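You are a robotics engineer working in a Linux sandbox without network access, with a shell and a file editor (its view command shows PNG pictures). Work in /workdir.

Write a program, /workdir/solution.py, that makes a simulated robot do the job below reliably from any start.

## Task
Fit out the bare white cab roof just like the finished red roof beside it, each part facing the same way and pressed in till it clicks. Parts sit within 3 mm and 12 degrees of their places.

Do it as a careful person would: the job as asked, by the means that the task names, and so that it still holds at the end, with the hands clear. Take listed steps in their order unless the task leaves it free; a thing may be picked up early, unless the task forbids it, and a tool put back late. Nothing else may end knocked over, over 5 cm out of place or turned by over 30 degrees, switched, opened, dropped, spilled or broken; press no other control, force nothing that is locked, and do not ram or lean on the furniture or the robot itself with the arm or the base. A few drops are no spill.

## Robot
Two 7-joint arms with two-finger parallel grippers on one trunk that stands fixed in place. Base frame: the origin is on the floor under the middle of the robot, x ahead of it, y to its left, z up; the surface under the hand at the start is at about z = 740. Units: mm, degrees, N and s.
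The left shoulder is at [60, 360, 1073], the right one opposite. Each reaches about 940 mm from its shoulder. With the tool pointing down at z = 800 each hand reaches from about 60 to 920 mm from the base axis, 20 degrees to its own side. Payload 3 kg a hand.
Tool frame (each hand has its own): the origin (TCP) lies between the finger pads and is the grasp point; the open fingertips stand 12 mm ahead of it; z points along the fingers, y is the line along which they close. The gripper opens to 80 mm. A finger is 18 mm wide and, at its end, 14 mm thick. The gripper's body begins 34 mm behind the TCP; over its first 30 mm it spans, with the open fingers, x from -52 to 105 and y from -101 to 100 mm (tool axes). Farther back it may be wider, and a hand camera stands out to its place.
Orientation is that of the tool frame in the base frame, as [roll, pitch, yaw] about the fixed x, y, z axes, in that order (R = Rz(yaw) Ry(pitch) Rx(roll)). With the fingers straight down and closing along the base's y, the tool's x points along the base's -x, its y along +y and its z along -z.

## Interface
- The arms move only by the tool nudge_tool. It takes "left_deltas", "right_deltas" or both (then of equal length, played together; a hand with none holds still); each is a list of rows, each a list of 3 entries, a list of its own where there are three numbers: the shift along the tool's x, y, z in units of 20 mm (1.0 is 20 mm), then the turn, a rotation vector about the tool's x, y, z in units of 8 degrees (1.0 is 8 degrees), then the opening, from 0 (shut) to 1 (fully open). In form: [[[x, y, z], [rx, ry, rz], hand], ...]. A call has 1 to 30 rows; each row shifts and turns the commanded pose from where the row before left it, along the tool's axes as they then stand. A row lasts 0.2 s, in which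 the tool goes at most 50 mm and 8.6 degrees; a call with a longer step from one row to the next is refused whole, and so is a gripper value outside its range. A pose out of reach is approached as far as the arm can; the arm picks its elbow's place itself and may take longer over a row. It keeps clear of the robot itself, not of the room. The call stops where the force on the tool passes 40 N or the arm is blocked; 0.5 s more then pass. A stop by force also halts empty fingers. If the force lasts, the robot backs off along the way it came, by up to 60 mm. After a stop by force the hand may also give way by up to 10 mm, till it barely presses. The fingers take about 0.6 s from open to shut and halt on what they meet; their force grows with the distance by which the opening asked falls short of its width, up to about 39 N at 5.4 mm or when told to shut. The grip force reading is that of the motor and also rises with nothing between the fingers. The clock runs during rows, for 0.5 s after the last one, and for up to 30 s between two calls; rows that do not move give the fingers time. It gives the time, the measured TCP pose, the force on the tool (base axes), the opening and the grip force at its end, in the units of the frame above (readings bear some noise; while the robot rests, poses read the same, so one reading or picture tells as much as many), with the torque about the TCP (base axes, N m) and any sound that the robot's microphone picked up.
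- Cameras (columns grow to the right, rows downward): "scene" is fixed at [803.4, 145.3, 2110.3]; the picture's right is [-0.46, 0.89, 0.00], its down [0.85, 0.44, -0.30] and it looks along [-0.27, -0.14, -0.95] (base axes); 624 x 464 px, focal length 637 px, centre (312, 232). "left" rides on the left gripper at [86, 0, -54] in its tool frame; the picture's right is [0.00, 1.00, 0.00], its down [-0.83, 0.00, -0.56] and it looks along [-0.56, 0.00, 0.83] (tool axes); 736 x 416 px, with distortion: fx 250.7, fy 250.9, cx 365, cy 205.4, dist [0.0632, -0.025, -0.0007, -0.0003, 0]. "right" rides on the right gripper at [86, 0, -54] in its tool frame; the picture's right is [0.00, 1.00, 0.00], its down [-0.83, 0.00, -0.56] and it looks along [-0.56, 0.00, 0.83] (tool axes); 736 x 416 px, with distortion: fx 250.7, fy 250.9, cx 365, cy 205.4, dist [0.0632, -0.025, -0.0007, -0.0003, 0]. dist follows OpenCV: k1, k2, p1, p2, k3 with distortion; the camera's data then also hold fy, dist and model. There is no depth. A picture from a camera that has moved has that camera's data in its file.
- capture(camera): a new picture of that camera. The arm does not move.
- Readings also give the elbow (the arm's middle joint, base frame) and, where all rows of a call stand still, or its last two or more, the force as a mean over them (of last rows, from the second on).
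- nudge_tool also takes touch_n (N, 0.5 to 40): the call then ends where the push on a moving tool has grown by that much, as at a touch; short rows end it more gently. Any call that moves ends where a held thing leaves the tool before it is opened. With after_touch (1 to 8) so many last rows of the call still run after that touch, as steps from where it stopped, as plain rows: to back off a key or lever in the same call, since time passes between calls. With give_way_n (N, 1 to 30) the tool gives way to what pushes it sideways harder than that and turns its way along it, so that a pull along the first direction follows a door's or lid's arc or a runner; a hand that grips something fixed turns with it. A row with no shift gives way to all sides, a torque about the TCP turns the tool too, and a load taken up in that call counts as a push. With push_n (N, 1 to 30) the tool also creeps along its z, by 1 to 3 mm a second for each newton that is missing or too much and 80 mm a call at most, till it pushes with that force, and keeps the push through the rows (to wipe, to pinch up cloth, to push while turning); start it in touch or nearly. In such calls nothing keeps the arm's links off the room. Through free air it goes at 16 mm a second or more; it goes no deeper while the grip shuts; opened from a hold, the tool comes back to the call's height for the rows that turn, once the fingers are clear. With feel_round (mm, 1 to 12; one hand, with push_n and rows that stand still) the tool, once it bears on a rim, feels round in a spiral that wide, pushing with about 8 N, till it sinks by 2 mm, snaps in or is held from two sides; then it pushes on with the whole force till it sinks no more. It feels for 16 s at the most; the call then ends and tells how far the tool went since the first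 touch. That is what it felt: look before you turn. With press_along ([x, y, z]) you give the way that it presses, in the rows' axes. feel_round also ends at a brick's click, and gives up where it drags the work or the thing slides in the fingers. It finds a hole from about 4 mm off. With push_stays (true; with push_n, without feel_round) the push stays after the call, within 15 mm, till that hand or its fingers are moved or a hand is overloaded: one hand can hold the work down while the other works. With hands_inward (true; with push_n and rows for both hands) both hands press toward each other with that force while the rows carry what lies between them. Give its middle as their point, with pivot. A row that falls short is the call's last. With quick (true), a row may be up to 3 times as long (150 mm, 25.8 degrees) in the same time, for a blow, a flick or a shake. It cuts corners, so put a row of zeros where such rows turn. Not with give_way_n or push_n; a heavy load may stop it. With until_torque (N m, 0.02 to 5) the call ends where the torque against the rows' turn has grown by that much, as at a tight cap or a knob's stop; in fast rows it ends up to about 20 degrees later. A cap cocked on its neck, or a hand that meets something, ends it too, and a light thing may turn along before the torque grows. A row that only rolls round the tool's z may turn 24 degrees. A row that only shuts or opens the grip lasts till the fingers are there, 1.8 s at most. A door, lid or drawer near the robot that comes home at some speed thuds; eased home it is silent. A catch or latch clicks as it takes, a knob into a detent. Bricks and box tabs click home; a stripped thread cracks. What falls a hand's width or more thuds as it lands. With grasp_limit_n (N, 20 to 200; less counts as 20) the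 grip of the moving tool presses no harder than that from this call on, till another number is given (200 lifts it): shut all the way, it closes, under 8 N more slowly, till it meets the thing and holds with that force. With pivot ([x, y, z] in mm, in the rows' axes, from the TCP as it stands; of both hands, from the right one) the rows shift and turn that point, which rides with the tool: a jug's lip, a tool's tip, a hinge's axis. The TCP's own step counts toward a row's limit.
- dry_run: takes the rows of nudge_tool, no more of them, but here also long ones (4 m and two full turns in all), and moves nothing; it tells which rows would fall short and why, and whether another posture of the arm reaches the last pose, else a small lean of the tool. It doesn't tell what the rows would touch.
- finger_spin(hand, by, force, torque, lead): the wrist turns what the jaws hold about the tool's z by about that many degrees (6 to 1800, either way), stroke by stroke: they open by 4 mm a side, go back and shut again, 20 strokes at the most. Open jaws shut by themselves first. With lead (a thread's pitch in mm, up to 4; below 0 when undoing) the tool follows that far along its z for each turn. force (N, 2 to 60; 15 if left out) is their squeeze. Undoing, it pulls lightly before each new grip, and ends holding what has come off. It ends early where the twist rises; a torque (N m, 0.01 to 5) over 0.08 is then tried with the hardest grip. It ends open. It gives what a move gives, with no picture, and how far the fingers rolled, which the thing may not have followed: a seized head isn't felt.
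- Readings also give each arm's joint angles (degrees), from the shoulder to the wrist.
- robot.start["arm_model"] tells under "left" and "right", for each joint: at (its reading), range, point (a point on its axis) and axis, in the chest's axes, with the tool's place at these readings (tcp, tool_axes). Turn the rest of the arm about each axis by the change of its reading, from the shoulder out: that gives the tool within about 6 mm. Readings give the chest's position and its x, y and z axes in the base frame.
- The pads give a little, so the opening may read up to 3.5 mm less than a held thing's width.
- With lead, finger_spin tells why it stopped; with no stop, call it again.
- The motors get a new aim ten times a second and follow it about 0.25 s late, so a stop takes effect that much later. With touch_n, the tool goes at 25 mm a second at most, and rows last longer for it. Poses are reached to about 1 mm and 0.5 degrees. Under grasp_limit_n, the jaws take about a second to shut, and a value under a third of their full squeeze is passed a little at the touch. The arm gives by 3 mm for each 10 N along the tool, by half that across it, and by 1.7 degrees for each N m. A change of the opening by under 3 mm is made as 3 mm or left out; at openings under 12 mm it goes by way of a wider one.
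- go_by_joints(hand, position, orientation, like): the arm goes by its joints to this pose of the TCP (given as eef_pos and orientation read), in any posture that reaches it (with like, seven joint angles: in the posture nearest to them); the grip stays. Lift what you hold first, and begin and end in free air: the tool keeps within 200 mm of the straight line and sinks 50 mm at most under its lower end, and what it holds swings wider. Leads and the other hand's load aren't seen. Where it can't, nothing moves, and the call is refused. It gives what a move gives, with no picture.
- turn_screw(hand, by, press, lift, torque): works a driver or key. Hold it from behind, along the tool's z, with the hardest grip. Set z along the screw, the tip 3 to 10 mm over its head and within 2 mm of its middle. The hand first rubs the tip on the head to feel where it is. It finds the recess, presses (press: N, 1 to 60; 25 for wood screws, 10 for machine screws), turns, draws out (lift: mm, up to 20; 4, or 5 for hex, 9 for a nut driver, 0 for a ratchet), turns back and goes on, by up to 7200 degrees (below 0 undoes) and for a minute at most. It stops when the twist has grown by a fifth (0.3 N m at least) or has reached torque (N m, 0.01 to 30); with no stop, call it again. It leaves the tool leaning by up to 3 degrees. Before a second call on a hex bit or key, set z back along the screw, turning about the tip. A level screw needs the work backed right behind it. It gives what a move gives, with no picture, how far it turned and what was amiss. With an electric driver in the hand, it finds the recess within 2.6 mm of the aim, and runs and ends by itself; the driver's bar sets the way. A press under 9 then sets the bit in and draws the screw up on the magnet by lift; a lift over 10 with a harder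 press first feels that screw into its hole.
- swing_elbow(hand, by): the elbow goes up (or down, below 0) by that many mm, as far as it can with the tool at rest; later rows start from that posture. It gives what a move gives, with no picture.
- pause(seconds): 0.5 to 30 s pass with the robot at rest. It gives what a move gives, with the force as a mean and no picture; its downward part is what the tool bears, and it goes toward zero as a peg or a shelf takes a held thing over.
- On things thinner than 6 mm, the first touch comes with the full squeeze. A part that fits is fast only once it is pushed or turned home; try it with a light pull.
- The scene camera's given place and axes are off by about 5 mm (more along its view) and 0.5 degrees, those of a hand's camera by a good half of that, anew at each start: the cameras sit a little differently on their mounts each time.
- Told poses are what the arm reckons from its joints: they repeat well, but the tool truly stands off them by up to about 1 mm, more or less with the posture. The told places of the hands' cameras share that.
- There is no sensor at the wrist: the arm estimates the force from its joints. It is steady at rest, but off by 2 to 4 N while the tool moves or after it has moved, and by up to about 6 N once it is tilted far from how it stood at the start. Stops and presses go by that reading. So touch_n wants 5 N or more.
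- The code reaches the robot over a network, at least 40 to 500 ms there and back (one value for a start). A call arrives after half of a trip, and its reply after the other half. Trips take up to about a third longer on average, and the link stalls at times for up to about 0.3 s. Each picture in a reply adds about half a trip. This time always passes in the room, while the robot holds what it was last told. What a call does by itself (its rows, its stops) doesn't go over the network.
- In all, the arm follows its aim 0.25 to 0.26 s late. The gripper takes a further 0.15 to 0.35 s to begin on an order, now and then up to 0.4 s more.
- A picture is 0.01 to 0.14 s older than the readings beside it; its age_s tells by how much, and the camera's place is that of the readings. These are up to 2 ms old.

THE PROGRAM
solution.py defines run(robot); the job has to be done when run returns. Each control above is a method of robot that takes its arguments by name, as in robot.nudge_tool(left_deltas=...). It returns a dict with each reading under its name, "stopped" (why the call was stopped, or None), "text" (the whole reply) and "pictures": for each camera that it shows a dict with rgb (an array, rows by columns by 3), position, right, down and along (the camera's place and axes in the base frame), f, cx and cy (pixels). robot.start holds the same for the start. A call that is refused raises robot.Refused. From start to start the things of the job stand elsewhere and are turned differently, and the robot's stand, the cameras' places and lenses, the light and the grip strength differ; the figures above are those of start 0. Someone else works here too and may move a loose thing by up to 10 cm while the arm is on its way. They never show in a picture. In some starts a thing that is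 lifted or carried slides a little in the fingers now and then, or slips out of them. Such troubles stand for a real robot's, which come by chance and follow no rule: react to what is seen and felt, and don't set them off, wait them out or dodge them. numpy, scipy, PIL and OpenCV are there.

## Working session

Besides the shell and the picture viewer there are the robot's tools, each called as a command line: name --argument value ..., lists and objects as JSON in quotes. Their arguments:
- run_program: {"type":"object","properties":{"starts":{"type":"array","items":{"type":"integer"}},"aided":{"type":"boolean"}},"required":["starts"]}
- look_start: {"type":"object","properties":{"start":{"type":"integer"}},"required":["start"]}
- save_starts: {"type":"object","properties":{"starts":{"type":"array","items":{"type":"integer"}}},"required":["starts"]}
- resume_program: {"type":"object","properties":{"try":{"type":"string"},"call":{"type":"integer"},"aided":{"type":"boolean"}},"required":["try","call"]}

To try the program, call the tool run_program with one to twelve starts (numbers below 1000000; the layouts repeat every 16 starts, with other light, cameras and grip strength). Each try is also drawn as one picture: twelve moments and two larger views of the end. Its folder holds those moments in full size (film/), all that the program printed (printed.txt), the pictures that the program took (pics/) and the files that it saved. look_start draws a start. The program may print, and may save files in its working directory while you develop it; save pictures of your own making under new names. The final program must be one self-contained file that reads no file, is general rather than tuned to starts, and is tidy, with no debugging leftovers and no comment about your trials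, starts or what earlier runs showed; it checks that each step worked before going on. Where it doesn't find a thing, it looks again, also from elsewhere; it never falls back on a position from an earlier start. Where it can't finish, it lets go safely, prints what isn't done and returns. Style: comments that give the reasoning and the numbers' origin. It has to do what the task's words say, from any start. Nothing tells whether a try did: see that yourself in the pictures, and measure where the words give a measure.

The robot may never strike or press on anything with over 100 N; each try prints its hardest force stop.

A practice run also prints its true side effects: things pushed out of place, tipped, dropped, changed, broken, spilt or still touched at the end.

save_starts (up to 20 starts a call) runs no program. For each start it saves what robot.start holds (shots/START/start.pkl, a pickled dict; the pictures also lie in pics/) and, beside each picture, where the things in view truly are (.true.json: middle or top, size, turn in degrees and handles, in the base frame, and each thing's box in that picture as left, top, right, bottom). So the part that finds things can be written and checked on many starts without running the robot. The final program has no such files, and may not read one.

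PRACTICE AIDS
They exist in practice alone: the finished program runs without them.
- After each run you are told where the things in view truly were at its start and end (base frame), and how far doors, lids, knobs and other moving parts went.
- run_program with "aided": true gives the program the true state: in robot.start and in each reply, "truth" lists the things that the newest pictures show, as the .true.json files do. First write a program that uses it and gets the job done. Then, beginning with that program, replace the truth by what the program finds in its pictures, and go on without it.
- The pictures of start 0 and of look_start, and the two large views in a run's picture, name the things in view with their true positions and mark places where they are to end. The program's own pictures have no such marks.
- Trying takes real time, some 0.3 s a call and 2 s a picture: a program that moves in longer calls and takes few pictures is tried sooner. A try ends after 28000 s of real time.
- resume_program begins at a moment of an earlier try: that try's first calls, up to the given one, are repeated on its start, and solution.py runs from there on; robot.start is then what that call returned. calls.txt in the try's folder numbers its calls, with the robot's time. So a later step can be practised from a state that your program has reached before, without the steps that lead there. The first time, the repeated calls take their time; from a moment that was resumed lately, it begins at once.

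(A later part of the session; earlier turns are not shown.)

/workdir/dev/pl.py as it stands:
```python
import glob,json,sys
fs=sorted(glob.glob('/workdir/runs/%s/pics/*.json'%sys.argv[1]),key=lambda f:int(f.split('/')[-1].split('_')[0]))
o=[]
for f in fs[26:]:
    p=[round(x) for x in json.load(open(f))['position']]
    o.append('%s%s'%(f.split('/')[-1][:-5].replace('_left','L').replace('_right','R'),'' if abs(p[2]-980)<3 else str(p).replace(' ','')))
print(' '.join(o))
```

View /workdir/v/a.png

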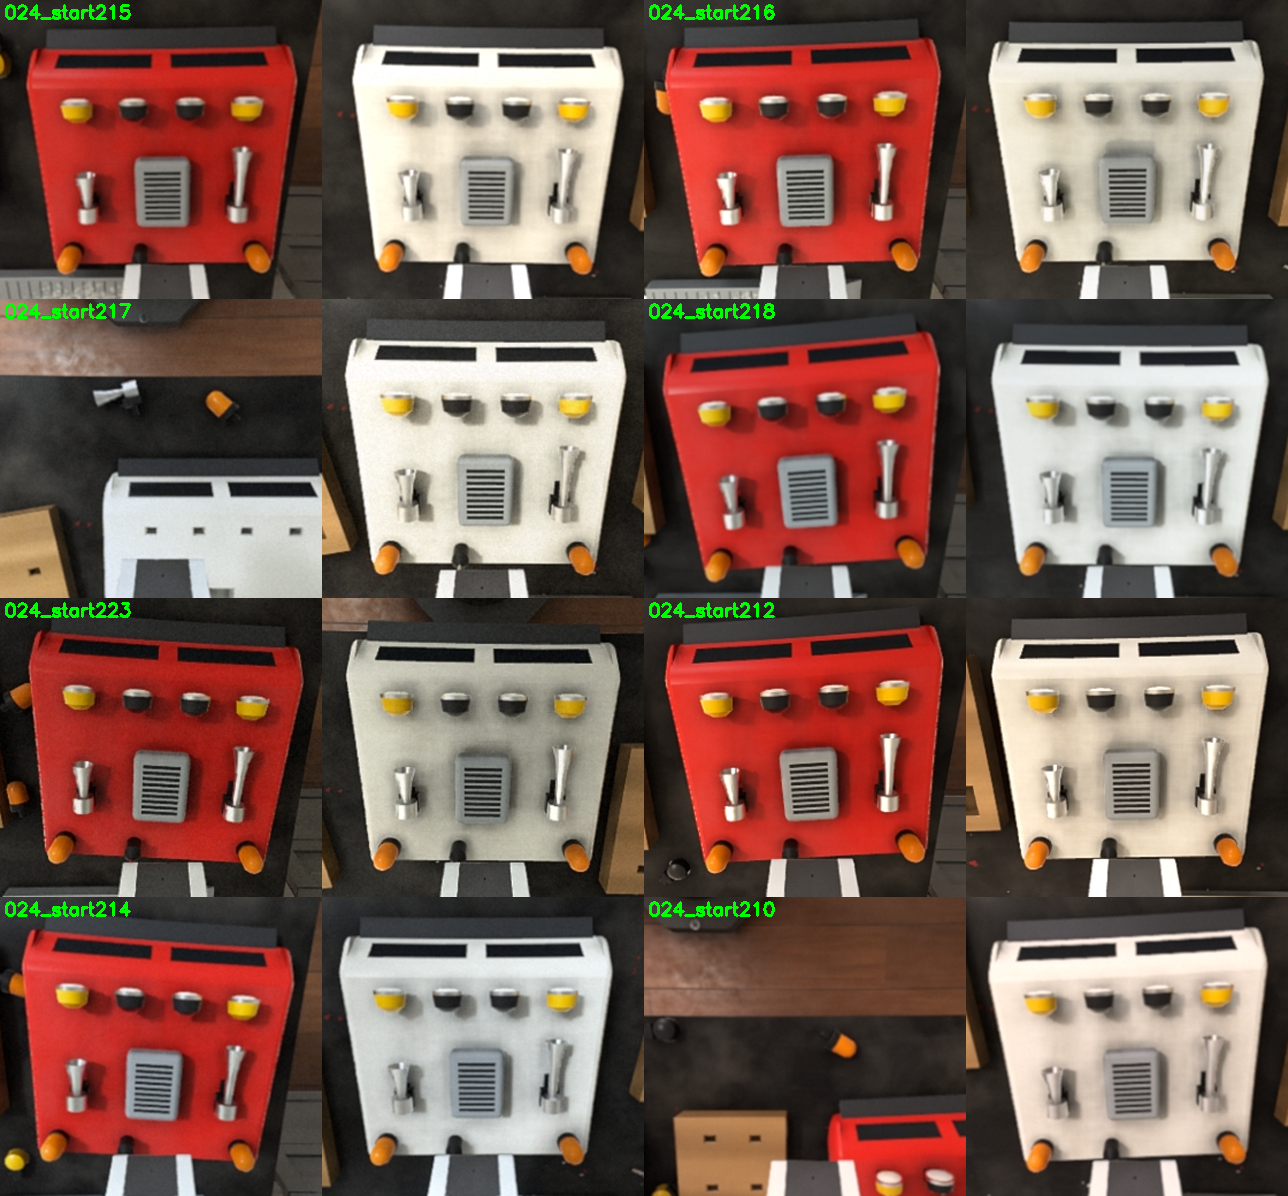

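```bash
cd /workdir; sed -n 900,1320p solution.py
```

```text
        """
        stopped = self.play(self.steps({hand: goal}, 4), touch_n=force)
        return norm((self.pose(hand) - goal)[:3, 3]) if stopped else 0.0

    def set_jaws(self, hand, opening):
        hand.opening = opening
        self.play({hand: [self.pose(hand)] * 2})

    def shut(self, hand, gently=False):
        """Shut the jaws with their full force, or with the least that they can be held to."""
        hand.opening = 0
        self.play({hand: [self.pose(hand)] * 2}, grasp_limit_n=20 if gently else 200)

    def grips(self, hand, width, slack=0.0):
        """Whether the shut jaws hold something that wide.  The pads give about 1 mm."""
        return max(0.6, width - 2.5 - slack) < self.width(hand) < width + 1.5

    def release(self, hand, opening):
        hand.holds = None
        self.set_jaws(hand, opening)
        self.withdraw(hand)

    def check_loads(self):
        """Shut jaws that held a part read under 0.6 once it has slipped out."""
        for hand in self.hands:
            if hand.holds and self.width(hand) < 0.6:
                name, hand.holds = hand.holds[0].name, None
                raise Trouble(f"the {name} slipped out of the {hand.name} hand")

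    def look(self, hand):
        """A picture, with what the hand holds masked."""
        picture = self.robot.capture(camera=hand.name)["pictures"][hand.name]
        view = View(picture, hand, self.pose(hand), self.width(hand))
        for piece in moved(hand.holds[0].pieces, view.tool @ hand.holds[1]) if hand.holds else []:
            view.hide(piece.corners, 5)
        return view

    def look_from(self, hand, pose):
        self.travel(hand, hand.drawn_in(pose))
        return self.look(hand)


def camera_at(position, yaw=0.0, tilt=0.0):
    """The tool pose that puts the camera at a position."""
    return shift(position) @ downward(yaw, tilt) @ shift(-CAMERA_MOUNT[:3, 3])


# --------------------------------------------------------------------- scene

class Part:
    """A loose part: its kind, the height it rests on, how well it was seen and its pose."""

    def __init__(self, kind, level, score, pose):
        self.kind, self.level, self.score, self.pose = kind, level, score, pose

    @property
    def middle(self):
        return apply(self.pose, self.kind.middle)

    @property
    def upright(self):
        return angle(self.pose[:3, 2], Z) < 45


def within(pose, half, points):
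    """Which points lie, seen from above, in a rectangle about a pose."""
    return (np.abs(apply(inv(pose), points)[..., :2]) < half).all(-1)


ROOF_HALF, BLOCK_HALF = np.array([88, 84]), np.array([43.5, 66])


class Scene:
    """What is known of the table."""

    def __init__(self):
        self.views, self.first_views = [], []  # the latest survey and the first
        self.white = self.red = None
        self.blocks, self.loose = [], []
        self.pattern = {}  # socket: (kind, facing), as on the red roof
        self.fitted = set()
        self.clutter = np.zeros((0, 3))
        self.troubles = Counter()  # by kind; where there was any, a part may have fallen
        self.doubts = []  # (kind, place, loss of score) for each look or grasp that came to nothing
        self.bad_grasps = []

    def seat(self, roof, socket):
        return roof @ shift(socket[0]) @ turn(Z, self.pattern[socket][1])

    def open_sockets(self, kind=None):
        return [socket for socket, (wanted, _) in self.pattern.items()
                if socket not in self.fitted and kind in (None, wanted)]

    def seated(self):
        """(kind, pose) of the parts on both roofs."""
        return [(self.pattern[socket][0], self.seat(roof, socket))
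                for roof, sockets in ((self.red, self.pattern), (self.white, self.fitted)) for socket in sockets]

    def doubt(self, part):
        """Mark a candidate down for later surveys; only a little if it was plainly seen."""
        self.doubts.append((part.kind, part.middle, 0.04 if part.score > 0.28 else 0.18))

    def colour_of(self, kind, level, place):
        """What sets a part off from the top that it rests on."""
        if level == ROOF_TOP and kind.colour == "light" and within(self.white, ROOF_HALF, [*place[:2], 0]):
            return None
        return kind.colour or ("lit" if level == TABLE else None)

    def read_socket(self, views, roof, socket):
        """(kind, facing) of the part that best explains what the views show in a socket.

        A lamp's facing shows mainly in its chrome rim, which stands out on red alone.
        """
        place, sort = socket

        def score(option):
            kind, seat = option[0], roof @ shift(place) @ turn(Z, option[1])
            near = nearest_views(views, apply(seat, corners_of(kind.pieces)), 4)
            colours = [self.colour_of(kind, ROOF_TOP, seat[:3, 3])] + ["chrome"] * (roof is self.red)
            return sum(match(near, kind.pieces[1:], colour, shift(apply(seat, kind.middle)), [seat], 2.5, 0.6)[0].score
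                       for colour in colours)

        return max([(kind, facing) for kind in KINDS if kind.socket == sort
                    for facing in {0, 180} - set(kind.alike[1:])], key=score)

    def level_at(self, point):
        """The height of the level top under a point; None over a roof's sloping front."""
        for roof in (self.white, self.red):
            if within(roof, ROOF_HALF, point):
                return ROOF_TOP if apply(inv(roof), point)[1] > -47 else None
        return BLOCK_TOP if any(within(block, BLOCK_HALF, point) for block in self.blocks) else TABLE

    def obstacles(self, near, level=TABLE, without=None):
        """Points on all that stands higher than level within a hand's span of a place."""
        things = [(ROOF_SURFACE, roof) for roof in (self.white, self.red)]
        things += [(BLOCK_SURFACE, block) for block in self.blocks]
        things += [(part.kind.surface[::3], part.pose) for part in self.loose if part is not without]
        things += [(kind.surface[::3], pose) for kind, pose in self.seated()]
        points = np.vstack([self.clutter, *[apply(pose, surface) for surface, pose in things]])
        reach = norm(points[:, :2] - near[:2], axis=1)
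        # Only the fingers come lower than 30 mm over the level, and they stay within 80.
        return points[(points[:, 2] > level + 1.5) & (reach < np.where(points[:, 2] > level + 30, 170, 90))]

    def free_spots(self, part):
        """Places on the blocks' middle lines that show plain wood all round a part's middle."""
        for block, along in product(self.blocks, (-42, 42, 0)):
            patch = Grid(block @ shift(along * Y), 12, 2)
            rgb, seen = nearest_views(self.views, patch.points.reshape(-1, 3), 1)[0].sample(patch.points)
            others = [other.middle for other in self.loose if other is not part]
            if (colour_share(rgb, "tan") * seen).mean() > 0.9 and all(
                    apart(other, patch.pose[:3, 3]) > 36 for other in others):
                yield patch.pose[:3, 3]

    def unhidden(self, views, level):
        """The views without what roofs, their parts and blocks hide of things that rest on a level."""
        solids = [apply(roof, ROOF_SURFACE[::11]) for roof in (self.white, self.red)]
        solids += [apply(block, BLOCK_SURFACE[::7]) for block in self.blocks]
        solids += [piece.corners for kind, pose in self.seated() for piece in moved(kind.pieces[1:], pose)]
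        return [view.behind(solids, level + 9) for view in views]

    def find_parts(self, area, kinds, fallen):
        """Loose parts of these kinds on the blocks and on the table within an area.

        Fallen parts may also lie on a roof, and in so many ways that other things would
        pass for them.  So these count only as far as they are new since the first survey.
        """
        tops = [(TABLE, area)] + [(BLOCK_TOP, Area(block[:2, 3], 75)) for block in self.blocks]
        tops += [(ROOF_TOP, Area(roof[:2, 3], 110)) for roof in (self.white, self.red) if fallen]
        found = []
        for level, patch in tops:
            surveys = [self.unhidden(views, level) for views in [self.views, self.first_views][:1 + fallen]]
            mosaics = {}
            for kind in kinds:
                placings = kind.placings(level, fallen)
                if not placings:
                    continue
                colour = self.colour_of(kind, level, patch.centre)
                # The mosaic is sharp in one plane: that of a flat top, else 9 mm up.
                height = 22 if kind.socket == "large" else 9
                grid = Grid(shift([*patch.centre, level + height]), patch.half, 1.0)
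                if (height, colour) not in mosaics:
                    mosaics[height, colour] = [mosaic(views, grid, colour) for views in surveys]
                poses = [shift(level * Z) @ pose for pose in placings]
                rough = scan(mosaics[height, colour], grid, kind.pieces, colour, poses, 40)
                for place in self.likely_places(kind, rough, level, patch):
                    found.append(Part(kind, level, *fit_new_part(surveys, kind, colour, place, placings)))
        return found

    def likely_places(self, kind, rough, level, patch):
        """The places on one top that are worth a proper fit; more for a dark part, which is faint."""
        sockets = [self.seat(self.white, socket)[:3, 3] for socket in self.open_sockets(kind)]
        middles = [apply(fit.pose, kind.middle) for fit in rough if fit.score > -0.12]
        places = [np.array([*middle[:2], level]) for middle in middles if self.level_at(middle) == level]
        # A part that slips out over its socket may drop into it, unclicked.
        return places[:(len(sockets) + 1) * (1 if kind.colour else 3)] + [
            place for place in sockets if level == ROOF_TOP and apart(place, patch.centre) < patch.half]

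    def list_parts(self, area):
        """Take the likeliest candidates for the parts that are still to be fitted.

        Those count more that were listed before, and those less that came to nothing.
        """
        kinds = [kind for kind in KINDS if self.open_sockets(kind)]
        found = self.find_parts(area, kinds, False)
        if strays := [kind for kind in kinds if self.troubles[kind]]:
            found += self.find_parts(area, strays, True)
        for part in found:
            known = any(other.kind is part.kind and apart(other.middle, part.middle) < 8 for other in self.loose)
            part.score += 0.15 * (known and part.score > 0.18) - sum(
                loss for kind, place, loss in self.doubts if kind is part.kind and apart(place, part.middle) < 15)
        self.loose = []
        for part in sorted(found, key=lambda part: -part.score):
            wanted = len(self.open_sockets(part.kind)) - sum(other.kind is part.kind for other in self.loose)
            if wanted and part.score > 0 and all(apart(part.middle, other.middle) > 14 for other in self.loose):
                self.loose.append(part)

    def find_clutter(self, area):
        """Points on whatever else shows against the dark table.

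        Heights are not measured: small things count as stray screws, others as 35 mm tall.
        """
        grid = Grid(shift([*area.centre, TABLE + 3]), area.half, 1.5)
        points = grid.points
        lit, seen = np.ones(grid.shape), np.zeros(grid.shape, bool)
        for view in self.views:
            rgb, sees = view.sample(points)
            lit = np.where(sees, np.minimum(lit, 1 - colour_share(rgb, "dark")), lit)
            seen |= sees > 0
        other = (lit > 0.5) & seen
        for pose, half in [(self.white, ROOF_HALF), (self.red, ROOF_HALF), *[(b, BLOCK_HALF) for b in self.blocks]]:
            other &= ~within(pose, half + 8, points)
        for part in self.loose:
            cover = np.zeros(grid.shape, np.uint8)
            outline = cv2.convexHull(grid.cells(apply(part.pose, part.kind.surface)).astype(np.int32))
            other &= cv2.dilate(cv2.fillConvexPoly(cover, outline, 1), np.ones((5, 5))) == 0
        labels, count = ndimage.label(other)
        areas = np.bincount(labels.ravel())[labels] * grid.cell ** 2
        # Specks of paint are smaller than 14 square mm.  What lies nearer the robot than
        # the roofs by over 100 mm and is large is the floor beyond the table's edge.
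        floor = (areas > 150) & (points[..., 0] < min(self.white[0, 3], self.red[0, 3]) - 100)
        points[..., 2] = TABLE + np.where(areas > 150, 35, 6)
        return points[other & (areas > 14) & ~floor]


# --------------------------------------------------------------------- plans

AMPLE = 4.0  # air round the fingers beyond which more gains nothing; fits are good to 1.5
SOLE = 1.3  # the fingertips stay this far over the top that a part rests on

Grasp = namedtuple("Grasp", "tool held opening width room")  # held: the part in the tool frame
Fitting = namedtuple("Fitting", "picker grasp fitter hold socket spin room")
Moving = namedtuple("Moving", "picker grasp pose level room")


def clearance(tool, opening, points):
    """The air between the points and a hand that advances to this pose; negative if they meet."""
    local = apply(inv(tool), points)
    x, y, z = local.T
    # Over 15 mm it is not counted, which spares most of the points.
    x, y, z = local[(z < -18) | (z < 27) & (abs(x) < 26) & (abs(y) < opening / 2 + 40)].T[..., None]
    least, most, half, front = hand_boxes(opening).T
    return np.max([least - x, x - most, abs(y) - half, z - front], 0).min(initial=15)


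def lowest(tool, opening):
    """The height of a hand's lowest corner."""
    least, most, half, front = hand_boxes(opening).T
    x, y, z, height = tool[2]
    return height + (np.minimum(x * least, x * most) - abs(y) * half + z * front).min()


def opened(tool, held, width, level, points):
    """The grasp with the widest jaws that have ample room, else with the narrowest safe ones."""
    for spare in (12, 9, 6):
        # Openings under 12 are reached by way of a wider one.
        opening = max(width + spare, 13)
        room = clearance(tool, opening, points)
        if room >= AMPLE:
            break
    return Grasp(tool, held, opening, width, min(room, AMPLE if lowest(tool, opening) > level else -50))


def head_grasps(part, points):
    """Each (hold, grasp) from above on an upright part."""
    return [(hold, opened(part.pose @ turn(Z, spin) @ inv(hold), hold, part.kind.width(hold), part.level, points))
            for hold, spin in product(part.kind.holds, part.kind.alike)]


def peg_grasp(part, points):
    """From above on the last 6 mm of a lying part's peg, the camera turned away from its head."""
    outward, peg = unit(-part.pose[:3, 2] * (1, 1, 0)), -PEG_LENGTH / 2 * Z
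    body = apply(part.pose, corners_of(part.kind.pieces[1:]))
    # A finger is 18 wide and stays 2 mm off the foot.
    tcp = part.pose[:3, 3] + outward * (((body - part.pose[:3, 3]) @ outward).max() + 11)
    tcp[2] = max(part.level + 12 + SOLE, apply(part.pose, peg)[2])
    tool = shift(tcp) @ downward(heading(-outward))
    held = inv(tool) @ part.pose
    # The jaws square a peg that lies rolled a little.
    side = max([*held[:3, :2].T, *-held[:3, :2].T], key=lambda normal: normal[1])
    held = shift(apply(held, peg)) @ swing(side, Y) @ shift(-apply(held, peg)) @ held
    return opened(tool, held, np.ptp(apply(held, part.kind.pieces[0].corners)[:, 1]), part.level, points)


def pinches(part, points):
    """Grasps anywhere on a part, to lift it out of a place too tight for the others.

    Their room is marked down for all that makes a pinch less sure.
    """
    surface = apply(part.pose, part.kind.surface)
    for tilt, lift in product((0, -15, 15), (0, 3)):
        height = part.level + SOLE + lift - lowest(downward(0, tilt), 20)
        for along, yaw in product((0, -4, 4, -8, 8, -12, 12), range(0, 360, 10)):
            tool = shift([*part.middle[:2], height]) @ turn(Z, yaw) @ shift(along * X) @ downward(0, tilt)
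            local = apply(inv(tool), surface)
            between = local[(abs(local[:, 0]) < 9) & (abs(local[:, 2] - 3) < 9)]
            if len(between) < 100 or local[:, 2].min() < -32:
                continue
            ends = between[:, 1].min(), between[:, 1].max()
            width = np.ptp(ends)
            # Contacts within 2 mm of a pad's rim may slip off it.
            inner = between[(abs(between[:, 0]) < 7) & (abs(between[:, 2] - 3) < 7)]
            contacts = [inner[abs(inner[:, 1] - end) < 0.5][:, [0, 2]] for end in ends]
            if width < 55 and all(map(len, contacts)):
                # Rubber pads hold contacts that are up to 30 degrees askew.
                askew = norm(contacts[0][:, None] - contacts[1], axis=-1).min() / width
                aside = max(abs(each[:, 0]).min() for each in contacts)
                if askew < 0.55:
                    tool = tool @ shift(np.mean(ends) * Y)
                    grasp = opened(tool, inv(tool) @ part.pose, width, part.level, points)
                    doubt = 2 * askew + 0.02 * (abs(tilt) + abs(along) + aside ** 2) + 0.1 * lift + 0.01 * width
                    yield grasp._replace(room=grasp.room - doubt)


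class Planner:
    """Chooses hands and grasps that reach and that touch nothing else."""

    def __init__(self, scene, hands):
        self.scene, self.hands = scene, hands
        self.favourite = None  # the hand that is already there

    def meeting(self, giver):
        """Where a hand offers a part to the other.

        The hands meet at a right angle, the giver leaning 65 degrees and the taker 25:
        by the arm model that leaves every joint 15 degrees to spare.
        """
        place = [np.clip(self.scene.white[0, 3], 500, 620), 0, 950]
        return shift(place) @ turn(X, -65 * giver.side) @ downward(-90 * giver.side)

    def room(self, grasp):
        """A grasp's room, less 3 mm for each like it that has failed."""
        return grasp.room - 3 * sum(norm((tool - grasp.tool)[:3, 3]) < 8 and angle(tool[:3, 0], grasp.tool[:3, 0]) < 25
                                    for tool in self.scene.bad_grasps)

    def worth(self, plan):
        """A plan's room; for under 0.7 mm more it is not worth changing hands."""
        return plan.room + 0.7 * (plan.picker is self.favourite)

    def insertions(self, part):
        """Each way to press this part into the white roof, as a Fitting still without its pick."""
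        kind, options = part.kind, []
        for socket in self.scene.open_sockets(kind):
            seat = self.scene.seat(self.scene.white, socket)
            points = self.scene.obstacles(seat[:3, 3], ROOF_TOP, part)
            for hold, spin in product(kind.holds, kind.alike):
                tool = seat @ turn(Z, spin) @ inv(hold)
                # Sockets are known 2 mm better than loose parts.
                room = opened(tool, hold, kind.width(hold), ROOF_TOP, points).room + 2
                options += [Fitting(None, None, hand, hold, socket, spin, room)
                            for hand in self.hands if hand.reaches(tool)]
        return options

    def fitting(self, part, insertions, without):
        """The roomiest way to take a part straight to its socket, or None."""
        points = self.scene.obstacles(part.middle, part.level, without)
        picks = head_grasps(part, points) if part.upright else product(part.kind.holds, [peg_grasp(part, points)])
        plans = []
        for (hold, grasp), (picker, other) in product(picks, (self.hands, self.hands[::-1])):
            fitter = picker if part.upright else other
            if picker.reaches(grasp.tool) and (
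                    part.upright or fitter.reaches(self.meeting(picker) @ grasp.held @ inv(hold))):
                plans += [plan._replace(picker=picker, grasp=grasp, room=min(plan.room, self.room(grasp)))
                          for plan in insertions if plan.hold is hold and plan.fitter is fitter]

        def merit(plan):
            # Among equals, the arms that stretch, turn and lean least.
            tool = self.scene.seat(self.scene.white, plan.socket) @ turn(Z, plan.spin) @ inv(plan.hold)
            strain = [apart(hand.shoulder, pose[:3, 3]) + abs(hand.wrist(pose)[1])
                      for hand, pose in ((plan.picker, plan.grasp.tool), (plan.fitter, tool))]
            return self.worth(plan) - sum(strain) / 1000 - angle(tool[:3, 2], -Z) / 10

        return max(plans, key=merit, default=None)

    def stagings(self, part, hand, grasp):
        """Each way for a hand to put a part down, turned anyhow, on a free spot of a block."""
        for spot, yaw in product(self.scene.free_spots(part), range(0, 360, 20)):
            carry = shift(spot) @ turn(Z, yaw) @ shift([*-part.middle[:2], -part.level])
            tool = carry @ grasp.tool
            if hand.reaches(tool):
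                room = clearance(tool, grasp.opening, self.scene.obstacles(spot, spot[2], part))
                yield Moving(hand, grasp, carry @ part.pose, spot[2], min(room, AMPLE))

    def moving(self, part, insertions):
        """The roomiest way to move a part to where it can be fitted from, or None."""
        points = self.scene.obstacles(part.middle, part.level, part)
        grasps = [*pinches(part, points), *[grasp for _, grasp in head_grasps(part, points) if part.upright]]
        # Held the long way, 28 mm and more, a beacon or lamp may swing round and spring out of the jaws.
        grasps.sort(key=lambda grasp: self.room(grasp) - 0.15 * np.clip(grasp.width - 24, 0, 6), reverse=True)
        plans = []
        for hand in self.hands:
            for grasp in [grasp for grasp in grasps if hand.reaches(grasp.tool)][:1]:
                for plan in self.stagings(part, hand, grasp):
                    then = self.fitting(Part(part.kind, plan.level, 1, plan.pose), insertions, part)
                    if then and min(plan.room, then.room) > AMPLE / 2:
                        whole = plan._replace(room=self.room(grasp))
                        plans.append((self.worth(whole) + plan.room + then.room, whole))
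        return max(plans, key=lambda item: item[0], default=(0, None))[1]

    def trapped(self, part):
        """Whether the parts to come on the white roof would keep the palm from reaching it."""
        if apart(part.middle, self.scene.white[:3, 3]) > 230 or part.level > TABLE:
```

```bash
cd /workdir; sed -n 1320,1700p solution.py
```

```text
        if apart(part.middle, self.scene.white[:3, 3]) > 230 or part.level > TABLE:
            return False
        full = copy.copy(self.scene)
        full.fitted, full.loose = [socket for socket, (kind, _) in full.pattern.items() if kind.name != "aerial"], []
        return not any(grasp.room > AMPLE / 2 and any(hand.reaches(grasp.tool) for hand in self.hands)
                       for grasp in pinches(part, full.obstacles(part.middle)))

    def plan(self, part):
        """Fit a part at once where there is room for that, else move it first if that is easier."""
        insertions = self.insertions(part)
        direct = self.fitting(part, insertions, part)
        if direct and direct.room > AMPLE / 2:
            return direct
        plans = filter(None, [direct, self.moving(part, insertions)])
        return max(plans, key=self.worth, default=None)

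    def next_part(self):
        """The part to take next, and a plan for it; None if no part can be reached.

        The roof fills up and the aerial is in every hand's way, so parts near the roof
        come first and the aerial last.  A part with little room waits for its neighbours
        to go, unless it has none and waiting would trap it.  What may have fallen is seen
        to at once, but what fails again and again lets the others pass.
        """
        loose = self.scene.loose
        trapped = [part for part in loose if self.trapped(part)]
        focus = trapped[0].middle if trapped else self.scene.white[:3, 3]
        tight = []

        def rank(part):
            troubles = self.scene.troubles[part.kind]
            return (part.level < ROOF_TOP, part.kind.name == "aerial", troubles // 3, not troubles,
                    apart(part.middle, focus))

        for part in sorted(loose, key=rank):
            plan = self.plan(part)
            alone = sum(apart(part.middle, other.middle) < 40 for other in loose) == 1
            if plan and plan.room > (-1 if alone and part in trapped else 1.5):
                return part, plan
            tight += [(part, plan)] if plan else []
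        return max(tight, key=lambda item: item[1].room, default=None)

    def lookouts(self, hand, part):
        """Up to three poses for close pictures of a part, from different sides and past all that is near."""
        points = self.scene.obstacles(part.middle, part.level + 8, part)
        options, chosen = [], []
        for yaw, height in product(range(0, 360, 30), (80, 100, 135)):
            # With the TCP 35 past the part, the shut fingers stay out of the camera's line.
            tool = shift([*part.middle[:2], part.level + height]) @ downward(yaw) @ shift(-35 * X)
            if hand.reaches(tool) and clearance(tool, 0, points) > 12:
                sight = frame(part.middle, (tool @ hand.mount)[:3, 3] - part.middle, Y)
                free = norm(apply(inv(sight), points)[:, :2], axis=1).min(initial=14)
                options.append((free - height / 20 - abs(hand.wrist(tool)[1]) / 100, tool))
        options.sort(key=lambda option: -option[0])
        for merit, tool in options:
            wanted = len(chosen) < 2 or len(chosen) == 2 and merit > options[0][0] - 3
            if wanted and all(angle(tool[:3, 0], other[:3, 0]) > 80 for other in chosen):
                chosen.append(tool)
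        return sorted(chosen, key=lambda tool: hand.wrist(tool)[1])


# ----------------------------------------------------------------------- job

class Job:
    def __init__(self, robot):
        self.arms, self.scene = Arms(robot), Scene()
        self.planner = Planner(self.scene, self.arms.hands)
        self.centre = None  # where the white roof stood at first

    # Looking

    def look_both(self, left, right, tilt):
        """A picture from each hand, with the cameras at these places."""
        arms = self.arms
        for hand in arms.hands:
            hand.opening = 0
        arms.move({hand: hand.drawn_in(camera_at(place, 0, tilt)) for hand, place in zip(arms.hands, (left, right))})
        return [arms.look(hand) for hand in arms.hands]

    def sweep(self, centre):
        """Twelve pictures from 240 over the table, close enough to see into the gaps.

        They take in the parts, up to 330 to either side of the white roof, and the red roof.
        """
        x, y = centre
        self.scene.views = []
        for ahead, tilt, columns in ((-110, 25, (0, 130, 260)), (30, 8, (260, 130, 0))):
            for across in columns:
                self.scene.views += self.look_both([x + ahead, y + 90 + across, 980],
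                                                   [x + ahead, y - 300 + across, 980], tilt)
        self.arms.move({hand: hand.home for hand in self.arms.hands})

    def get_bearings(self):
        """Find the white roof and calibrate both cameras on its sockets."""
        arms, scene = self.arms, self.scene
        for x in (490, 620, 380):
            views = self.look_both([x, 230, 1090], [x, -230, 1090], 20)
            fit = find_sockets(views, Grid(shift([520, 0, ROOF_TOP]), (300, 500), 2))
            if fit.score > 0.35:  # the roof scores over 0.55
                break
        else:
            raise Trouble("the white roof was not found")
        scene.white, self.centre = fit.pose, fit.pose[:2, 3]
        self.sweep(self.centre)
        scene.first_views = scene.views
        for hand in arms.hands:
            around = []
            for yaw, tilt, back, up in ((0, 10, 50, 185), (90, 20, 50, 185), (180, 25, 50, 185), (90, 0, 110, 150)):
                yaw *= -hand.side
                place = fit.pose[:3, 3] + apply(turn(Z, yaw), [-back, 0, up])
                around.append(arms.look_from(hand, camera_at(place, yaw, tilt)))
            arms.go_home(hand)
            roof = calibrate(hand, [view for view in views + scene.views if view.hand is hand], around, fit.pose)
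            if roof is None:
                raise Trouble(f"the {hand.name} camera could not be calibrated")
            scene.white = roof

    def views_of(self, roof):
        """Two close pictures of a roof, at a right angle to each other."""
        arms = self.arms
        hand = min(arms.hands, key=lambda hand: apart(hand.shoulder, roof[:3, 3]))
        arms.go_home(arms.other(hand))
        hand.opening = 0
        views = [arms.look_from(hand, camera_at(roof[:3, 3] + apply(turn(Z, yaw), [-50, 0, 190]), yaw, 15))
                 for yaw in (0, -90 * hand.side)]
        arms.go_home(hand)
        return views

    def read_pattern(self):
        """Read from the red roof what belongs in each socket."""
        scene = self.scene
        views = self.views_of(scene.red)
        scene.red = refine(views, roof_pieces("red"), "red", scene.red, 0.7, 4, 1.0).pose
        scene.pattern = {socket: scene.read_socket(scene.views + views, scene.red, socket) for socket in SOCKETS}

    def check_roof(self):
        """Compare the white roof with the pattern.  A socket that shows empty is to be done again."""
        scene = self.scene
        views = self.views_of(scene.white)
        fit = find_large(views, Area(scene.white[:2, 3], 240), roof_pieces("light"), "light", ROOF_TOP, 1)[0]
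        scene.white = fit.pose
        for socket, (kind, _) in scene.pattern.items():
            if all(socket_pixel(view, scene.white, socket) is not None for view in views):
                scene.fitted.discard(socket)
            elif scene.read_socket(views, scene.white, socket)[0] is not kind:
                print(f"The {kind.name} at {socket[0][:2]} does not look like the one on the red roof.")

    def take_stock(self, again):
        """Find the roofs, the blocks, the loose parts and all else in the latest sweep."""
        scene = self.scene
        area = Area(scene.white[:2, 3], (300, 520))
        if again:
            scene.white = find_large(scene.views, area, roof_pieces("light"), "light", ROOF_TOP, 1)[0].pose
        scene.red = find_large(scene.views, area, roof_pieces("red"), "red", ROOF_TOP, 1)[0].pose
        blocks = find_large(scene.views, area, BLOCK_PIECES, "tan", BLOCK_TOP, 2)
        scene.blocks = [fit.pose for fit in blocks if fit.score > 0.3]  # a block scores over 0.5
        if not scene.pattern:
            self.read_pattern()
        area = Area(self.centre, (270, 420))
        scene.list_parts(area)
        scene.clutter = scene.find_clutter(area)

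    def follow_roof(self, hand):
        """Find the white roof again after it has been moved."""
        arms, scene, views = self.arms, self.scene, []
        for ahead, across, tilt in ((-110, -60, 25), (-110, 60, 25), (-10, 0, 10)):
            views.append(arms.look_from(hand, camera_at(scene.white[:3, 3] + (ahead, across, 240), 0, tilt)))
        fit = find_large(views, Area(scene.white[:2, 3], 240), roof_pieces("light"), "light", ROOF_TOP, 1)[0]
        if fit.score < 0.1:
            raise Trouble("the white roof was lost from sight")
        scene.white = fit.pose

    def sight_socket(self, hand, socket, above):
        """Correct the white roof's pose from right over a socket; above is in the roof's frame."""
        arms, scene = self.arms, self.scene
        sockets = sorted(scene.open_sockets(), key=lambda other: other != socket)
        for aside in ((0, 0), (-30, 0), (0, 30)):
            arms.travel(hand, hand.drawn_in(hand.above(scene.white @ above) @ shift(aside), 778), 3)
            roof = seen_roof(arms.look(hand), scene.white, sockets)
            if roof is not None:
                scene.white = roof
                return
            self.follow_roof(hand)
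        raise Trouble(f"the socket for the {hand.holds[0].name} is not seen to be free")

    def inspect(self, hand, part):
        """Measure a part's pose in close pictures, right before that hand takes it."""
        scene, kind, place = self.scene, part.kind, np.array([*part.middle[:2], part.level])
        hand.opening = 0
        views = [self.arms.look_from(hand, pose) for pose in self.planner.lookouts(hand, part)]
        fit = views and fit_part(scene.unhidden(views, part.level), kind, scene.colour_of(kind, part.level, place),
                                 place, kind.placings(part.level, scene.troubles[kind] > 0), 16, 0.6)
        # Parts score over 0.28 in such pictures, the table's edge and narrow gaps up to 0.2.
        if not fit or fit.score < 0.2 or scene.level_at(apply(fit.pose, kind.middle)) != part.level:
            part.score = 0
            scene.loose.remove(part)
            scene.doubt(part)
            raise Trouble(f"the {kind.name} is not where it seemed to be")
        part.score, part.pose = fit

    # Handling

    def pick(self, part, plan):
        arms, name, hand, grasp = self.arms, part.kind.name, plan.picker, plan.grasp
        # In a mere pinch the part may turn to a narrower side, and a hard squeeze would shoot it out.
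        pinch = isinstance(plan, Moving)
        hand.opening = grasp.opening
        arms.travel(hand, grasp.tool @ shift(-45 * Z), 0.8)
        short = arms.creep(hand, grasp.tool)
        # Within 3 mm of the goal a touch is merely the fingertips on the top that the part rests on.
        if short < 3:
            arms.shut(hand, gently=pinch)
        if short >= 3 or not arms.grips(hand, grasp.width, 0.4 * grasp.width * pinch):
            self.scene.bad_grasps.append(grasp.tool)
            self.scene.doubt(part)
            arms.release(hand, grasp.opening)
            raise Trouble(f"the fingers met something above the {name}" if short >= 3
                          else f"the fingers did not close on the {name} as they should")
        hand.holds = part.kind, grasp.held
        self.scene.loose.remove(part)

    def put_down(self, plan):
        """Lower the held part to its planned pose, or till it touches, and let it go."""
        arms, hand, tool = self.arms, plan.picker, plan.pose @ inv(plan.grasp.held)
        arms.travel(hand, shift(20 * Z) @ tool, 2)
        arms.creep(hand, tool, 6)
        arms.release(hand, plan.grasp.opening)

    def hand_over(self, giver, taker, hold):
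        """Pass a part from a grip on its peg to a grip on its head."""
        arms = self.arms
        kind, held = giver.holds
        arms.travel(giver, self.planner.meeting(giver))
        # On a part that lay aslant the fingers, 28 to either side, would meet the giver's.
        hold = shift(max(28 * abs(held[2, 2]) - 2, 0) * Z) @ hold
        goal, width = arms.pose(giver) @ held @ inv(hold), kind.width(hold)
        taker.opening = width + 16
        arms.go(taker, goal @ shift(-130 * Z))
        arms.go(taker, goal @ shift(-50 * Z), 0.8)
        short = arms.creep(taker, goal)
        if short < 3:
            arms.shut(taker)
        if not arms.grips(taker, width):
            arms.set_jaws(taker, width + 16)
            raise Trouble(f"the {kind.name} could not be handed over")
        giver.holds, taker.holds = None, (kind, hold)
        arms.set_jaws(giver, max(arms.width(giver) + 16, 22))
        arms.go(taker, goal @ shift(-40 * Z))
        arms.go(giver, arms.pose(giver) @ shift(-100 * Z))
        arms.go_home(giver)

    def press_in(self, hand, socket, spin):
        """Press the held part into its socket till it clicks, and let it go."""
        arms, scene = self.arms, self.scene
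        kind, hold = hand.holds
        seated = scene.seat(np.eye(4), socket) @ turn(Z, spin) @ inv(hold)
        push = dict(push_n=30, press_along=(-hold[:3, 2]).tolist())  # push fits take up to 30 N
        # A peg enters from 1.2 mm off, and by feeling round in a spiral from 4.  The aerial, held
        # by its whip, swings in the fingers instead, so it first probes with light, straight touches.
        probes = [(0, 0), (1.5, 0), (-1.5, 0), (0, 0), (0, 1.5), (0, -1.5), *product((1.5, -1.5), repeat=2)]
        tries = [(aside, 0) for aside in probes if kind.name == "aerial"] + [((0, 0), spiral) for spiral in (4, 4, 7)]
        arms.clicked, rim = False, 7
        try:
            for aside, spiral in tries:
                self.sight_socket(hand, socket, seated)
                goal = scene.white @ seated @ shift(aside)
                arms.go(hand, shift(45 * Z) @ goal)
                arms.go(hand, shift(18 * Z) @ goal, 0.8)
                # A peg that enters meets the catch 2 mm short; one on the rim stands 6 to 8 short.
                # A slide in the fingers adds to both, so the highest touch counts as the rim.
                short = arms.creep(hand, goal, 6)
                rim = max(rim, min(short, 15))
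                if short < rim - 2.5:
                    arms.play({hand: [arms.pose(hand)] * 4}, **push)
                if spiral and short < 15 and not arms.clicked:
                    arms.play({hand: [arms.pose(hand)] * 3}, feel_round=spiral, **push)
                if arms.clicked:
                    arms.release(hand, max(kind.width(hold) + 6, 13))
                    return
        finally:
            # The click counts even if the part left the fingers with it.
            if arms.clicked:
                scene.fitted.add(socket)
        raise Trouble(f"the {kind.name} did not click in")

    def fit(self, part, plan):
        """Take one part to the roof, by way of a block if need be."""
        for _ in range(5):
            hand = self.planner.favourite = plan.picker
            self.arms.go_home(self.arms.other(hand))
            self.inspect(hand, part)
            plan = self.planner.plan(part)
            self.planner.favourite = None
            if plan is None:
                break
            if plan.picker is not hand:
                continue
            self.pick(part, plan)
            if isinstance(plan, Fitting):
                if plan.fitter is not hand:
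                    self.hand_over(hand, plan.fitter, plan.hold)
                self.press_in(plan.fitter, plan.socket, plan.spin)
                return
            self.put_down(plan)
            part.pose, part.level = plan.pose, plan.level
            self.scene.loose.append(part)
            plan = self.planner.plan(part) or plan
        self.scene.doubt(part)
        raise Trouble(f"no hand can take the {part.kind.name} from where it lies")

    def set_aside(self, hand):
        """Put down a part that could not be fitted: on a block, or else right below the hand."""
        arms = self.arms
        kind, held = hand.holds
        pose, opening = downward() @ held, max(arms.width(hand) + 14, 13)
        part = Part(kind, min(apply(pose, kind.surface)[:, 2].min(), -12 - SOLE), 0, pose)
        plans = self.planner.stagings(part, hand, Grasp(downward(), held, opening, 0, 0))
        if plan := max(plans, key=lambda plan: plan.room, default=None):
            self.put_down(plan)
        else:
            arms.go(hand, shift(arms.pose(hand)[:3, 3]) @ downward())
            arms.creep(hand, shift([*arms.pose(hand)[:2, 3], TABLE - part.level]) @ downward())
            arms.release(hand, opening)

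    def recover(self):
        """Get the hands apart, empty and home; the empty one goes first."""
        arms = self.arms
        for _ in range(4):
            try:
                hands = sorted(arms.hands, key=lambda hand: bool(hand.holds))
                if norm((arms.pose(arms.left) - arms.pose(arms.right))[:3, 3]) < 200:
                    for hand in hands:
                        arms.go(hand, arms.pose(hand) @ shift(-90 * Z), 20)
                for hand in hands:
                    if hand.holds:
                        self.set_aside(hand)
                    arms.go_home(hand)
                return
            except Trouble as trouble:
                print(trouble)

    def fit_all(self):
        """Fit the listed parts till a step fails.  What is amiss may have fallen."""
        while choice := self.planner.next_part():
            try:
                self.fit(*choice)
            except Trouble:
                self.scene.troubles[choice[0].kind] += 1
                raise
        self.scene.troubles.update(kind for kind in KINDS if self.scene.open_sockets(kind))

    def work(self):
        scene, idle = self.scene, 0
        # Rounds that fit nothing lead to surveys from elsewhere, shifted by half the pictures' spacing.
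        offsets = [(0, 0), (0, 0), (60, 65), (0, 0), (-60, -65), (0, 0), (60, -65), (-60, 65)]
        while idle < len(offsets) and len(scene.fitted) < len(SOCKETS):
            done = len(scene.fitted)
            try:
                if scene.pattern:
                    self.sweep(self.centre + offsets[idle])
                else:
                    self.get_bearings()
                self.take_stock(bool(scene.pattern))
                self.fit_all()
                if not scene.open_sockets():
                    self.check_roof()
            except Trouble as trouble:
                print(trouble)
            self.recover()
            idle = 0 if len(scene.fitted) > done else idle + 1
        missing = [scene.pattern[socket][0].name for socket in scene.open_sockets()] if scene.pattern else ["any part"]
        print("Not fitted: " + ", ".join(missing) if missing else "All parts have clicked in.")


def run(robot):
    Job(robot).work()
```

```bash
cd /workdir; cat > dev/sheet.py <<'E'
import sys,cv2,numpy as np
run=sys.argv[1]; cols=int(sys.argv[2]); sc=float(sys.argv[3])
t=[]
for n in sys.argv[4:]:
    im=cv2.resize(cv2.imread(f'/workdir/runs/{run}/pics/{n}.png'),None,fx=sc,fy=sc,interpolation=cv2.INTER_AREA)
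    cv2.putText(im,n,(4,18),0,0.6,(0,255,0),2); t.append(im)
while len(t)%cols: t.append(0*t[0])
cv2.imwrite('/workdir/v/a.png',np.vstack([np.hstack(t[i:i+cols]) for i in range(0,len(t),cols)]))
E
python3 dev/sheet.py 024_start210 2 0.9 028_left 031_left 036_left 041_left 072_left 076_left 081_left 086_left; python3 dev/pl.py 024_start210 | head -75; cat runs/024_start210/pics/028_left.json
```

```text
055R 057L 058R 060L 061R 064L 065R 067L 068R 072L[571,102,964] 076L[620,152,965] 081L[671,101,965] 086L[620,212,930] 091L[490,231,1089] 092R[487,-230,1091] 095L 096R 098L 099R 101L 102R 105L 106R 108L 109R 112L 113R 117L[596,93,963] 120L[646,144,965] 125L[697,93,965] 130L[646,204,930] 136R[576,78,965] 140R[624,23,965] 144R[696,91,964] 149R[645,-19,930] 154L[598,430,970] 157L[649,480,970] 162L[701,202,874] 166L[599,202,874] 171L[650,151,894] 187L[733,286,892] 192L[663,305,893] 196L[645,235,892] 216R[612,-48,961] 229L[795,223,875] 233L[726,242,874] 237L[706,172,874] 261R[611,-13,962] 274L[565,11,874] 278L[513,61,874] 282L[461,11,874] 298L[734,287,892] 302L[663,306,892] 306L[644,236,892] 328R[717,-64,965] 338R[693,-29,875] 342R[705,-102,875] 347R[785,-78,874] 356R[669,3,961] 366R[460,204,875] 370R[512,152,875] 374R[562,203,874] 395L[613,195,962] 407L[792,279,875] 411L[721,298,875] 415L[704,228,875] 433R[612,54,961] 443R[643,-98,875] 447R[661,-169,874] 451R[732,-98,874] 466R[506,-75,893] 470R[557,-127,892] 474R[608,-75,892] 494L[594,41,964] 504L[566,371,875] 508L[497,390,874] 512L[478,320,875] 532R[506,-76,892] 536R[557,-126,892] 540R[608,-74,892] 560L[654,219,965] 573R[583,-177,875] 577R[602,-247,875] 581R[671,-228,874] 596R[506,-75,893] 600R[556,-126,892] 604R[608,-75,893] 625L[592,140,964] 632L[592,140,964] 641L[694,-97,892] 645L[642,-45,892] 650L[589,-94,893] 658L[712,163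,991] 669L[594,90,970] 671L[644,142,970]
{"position": [569.7, 99.5, 965.4], "right": [-0.0079, 1.0, 0.0015], "down": [0.9133, 0.0066, 0.4072], "along": [0.4072, 0.0045, -0.9134], "f": 250.7, "cx": 365.0, "cy": 205.4, "fy": 250.9, "dist": [0.0632, -0.025, -0.0007, -0.0003, 0], "model": "radial", "age_s": 0.044}
```

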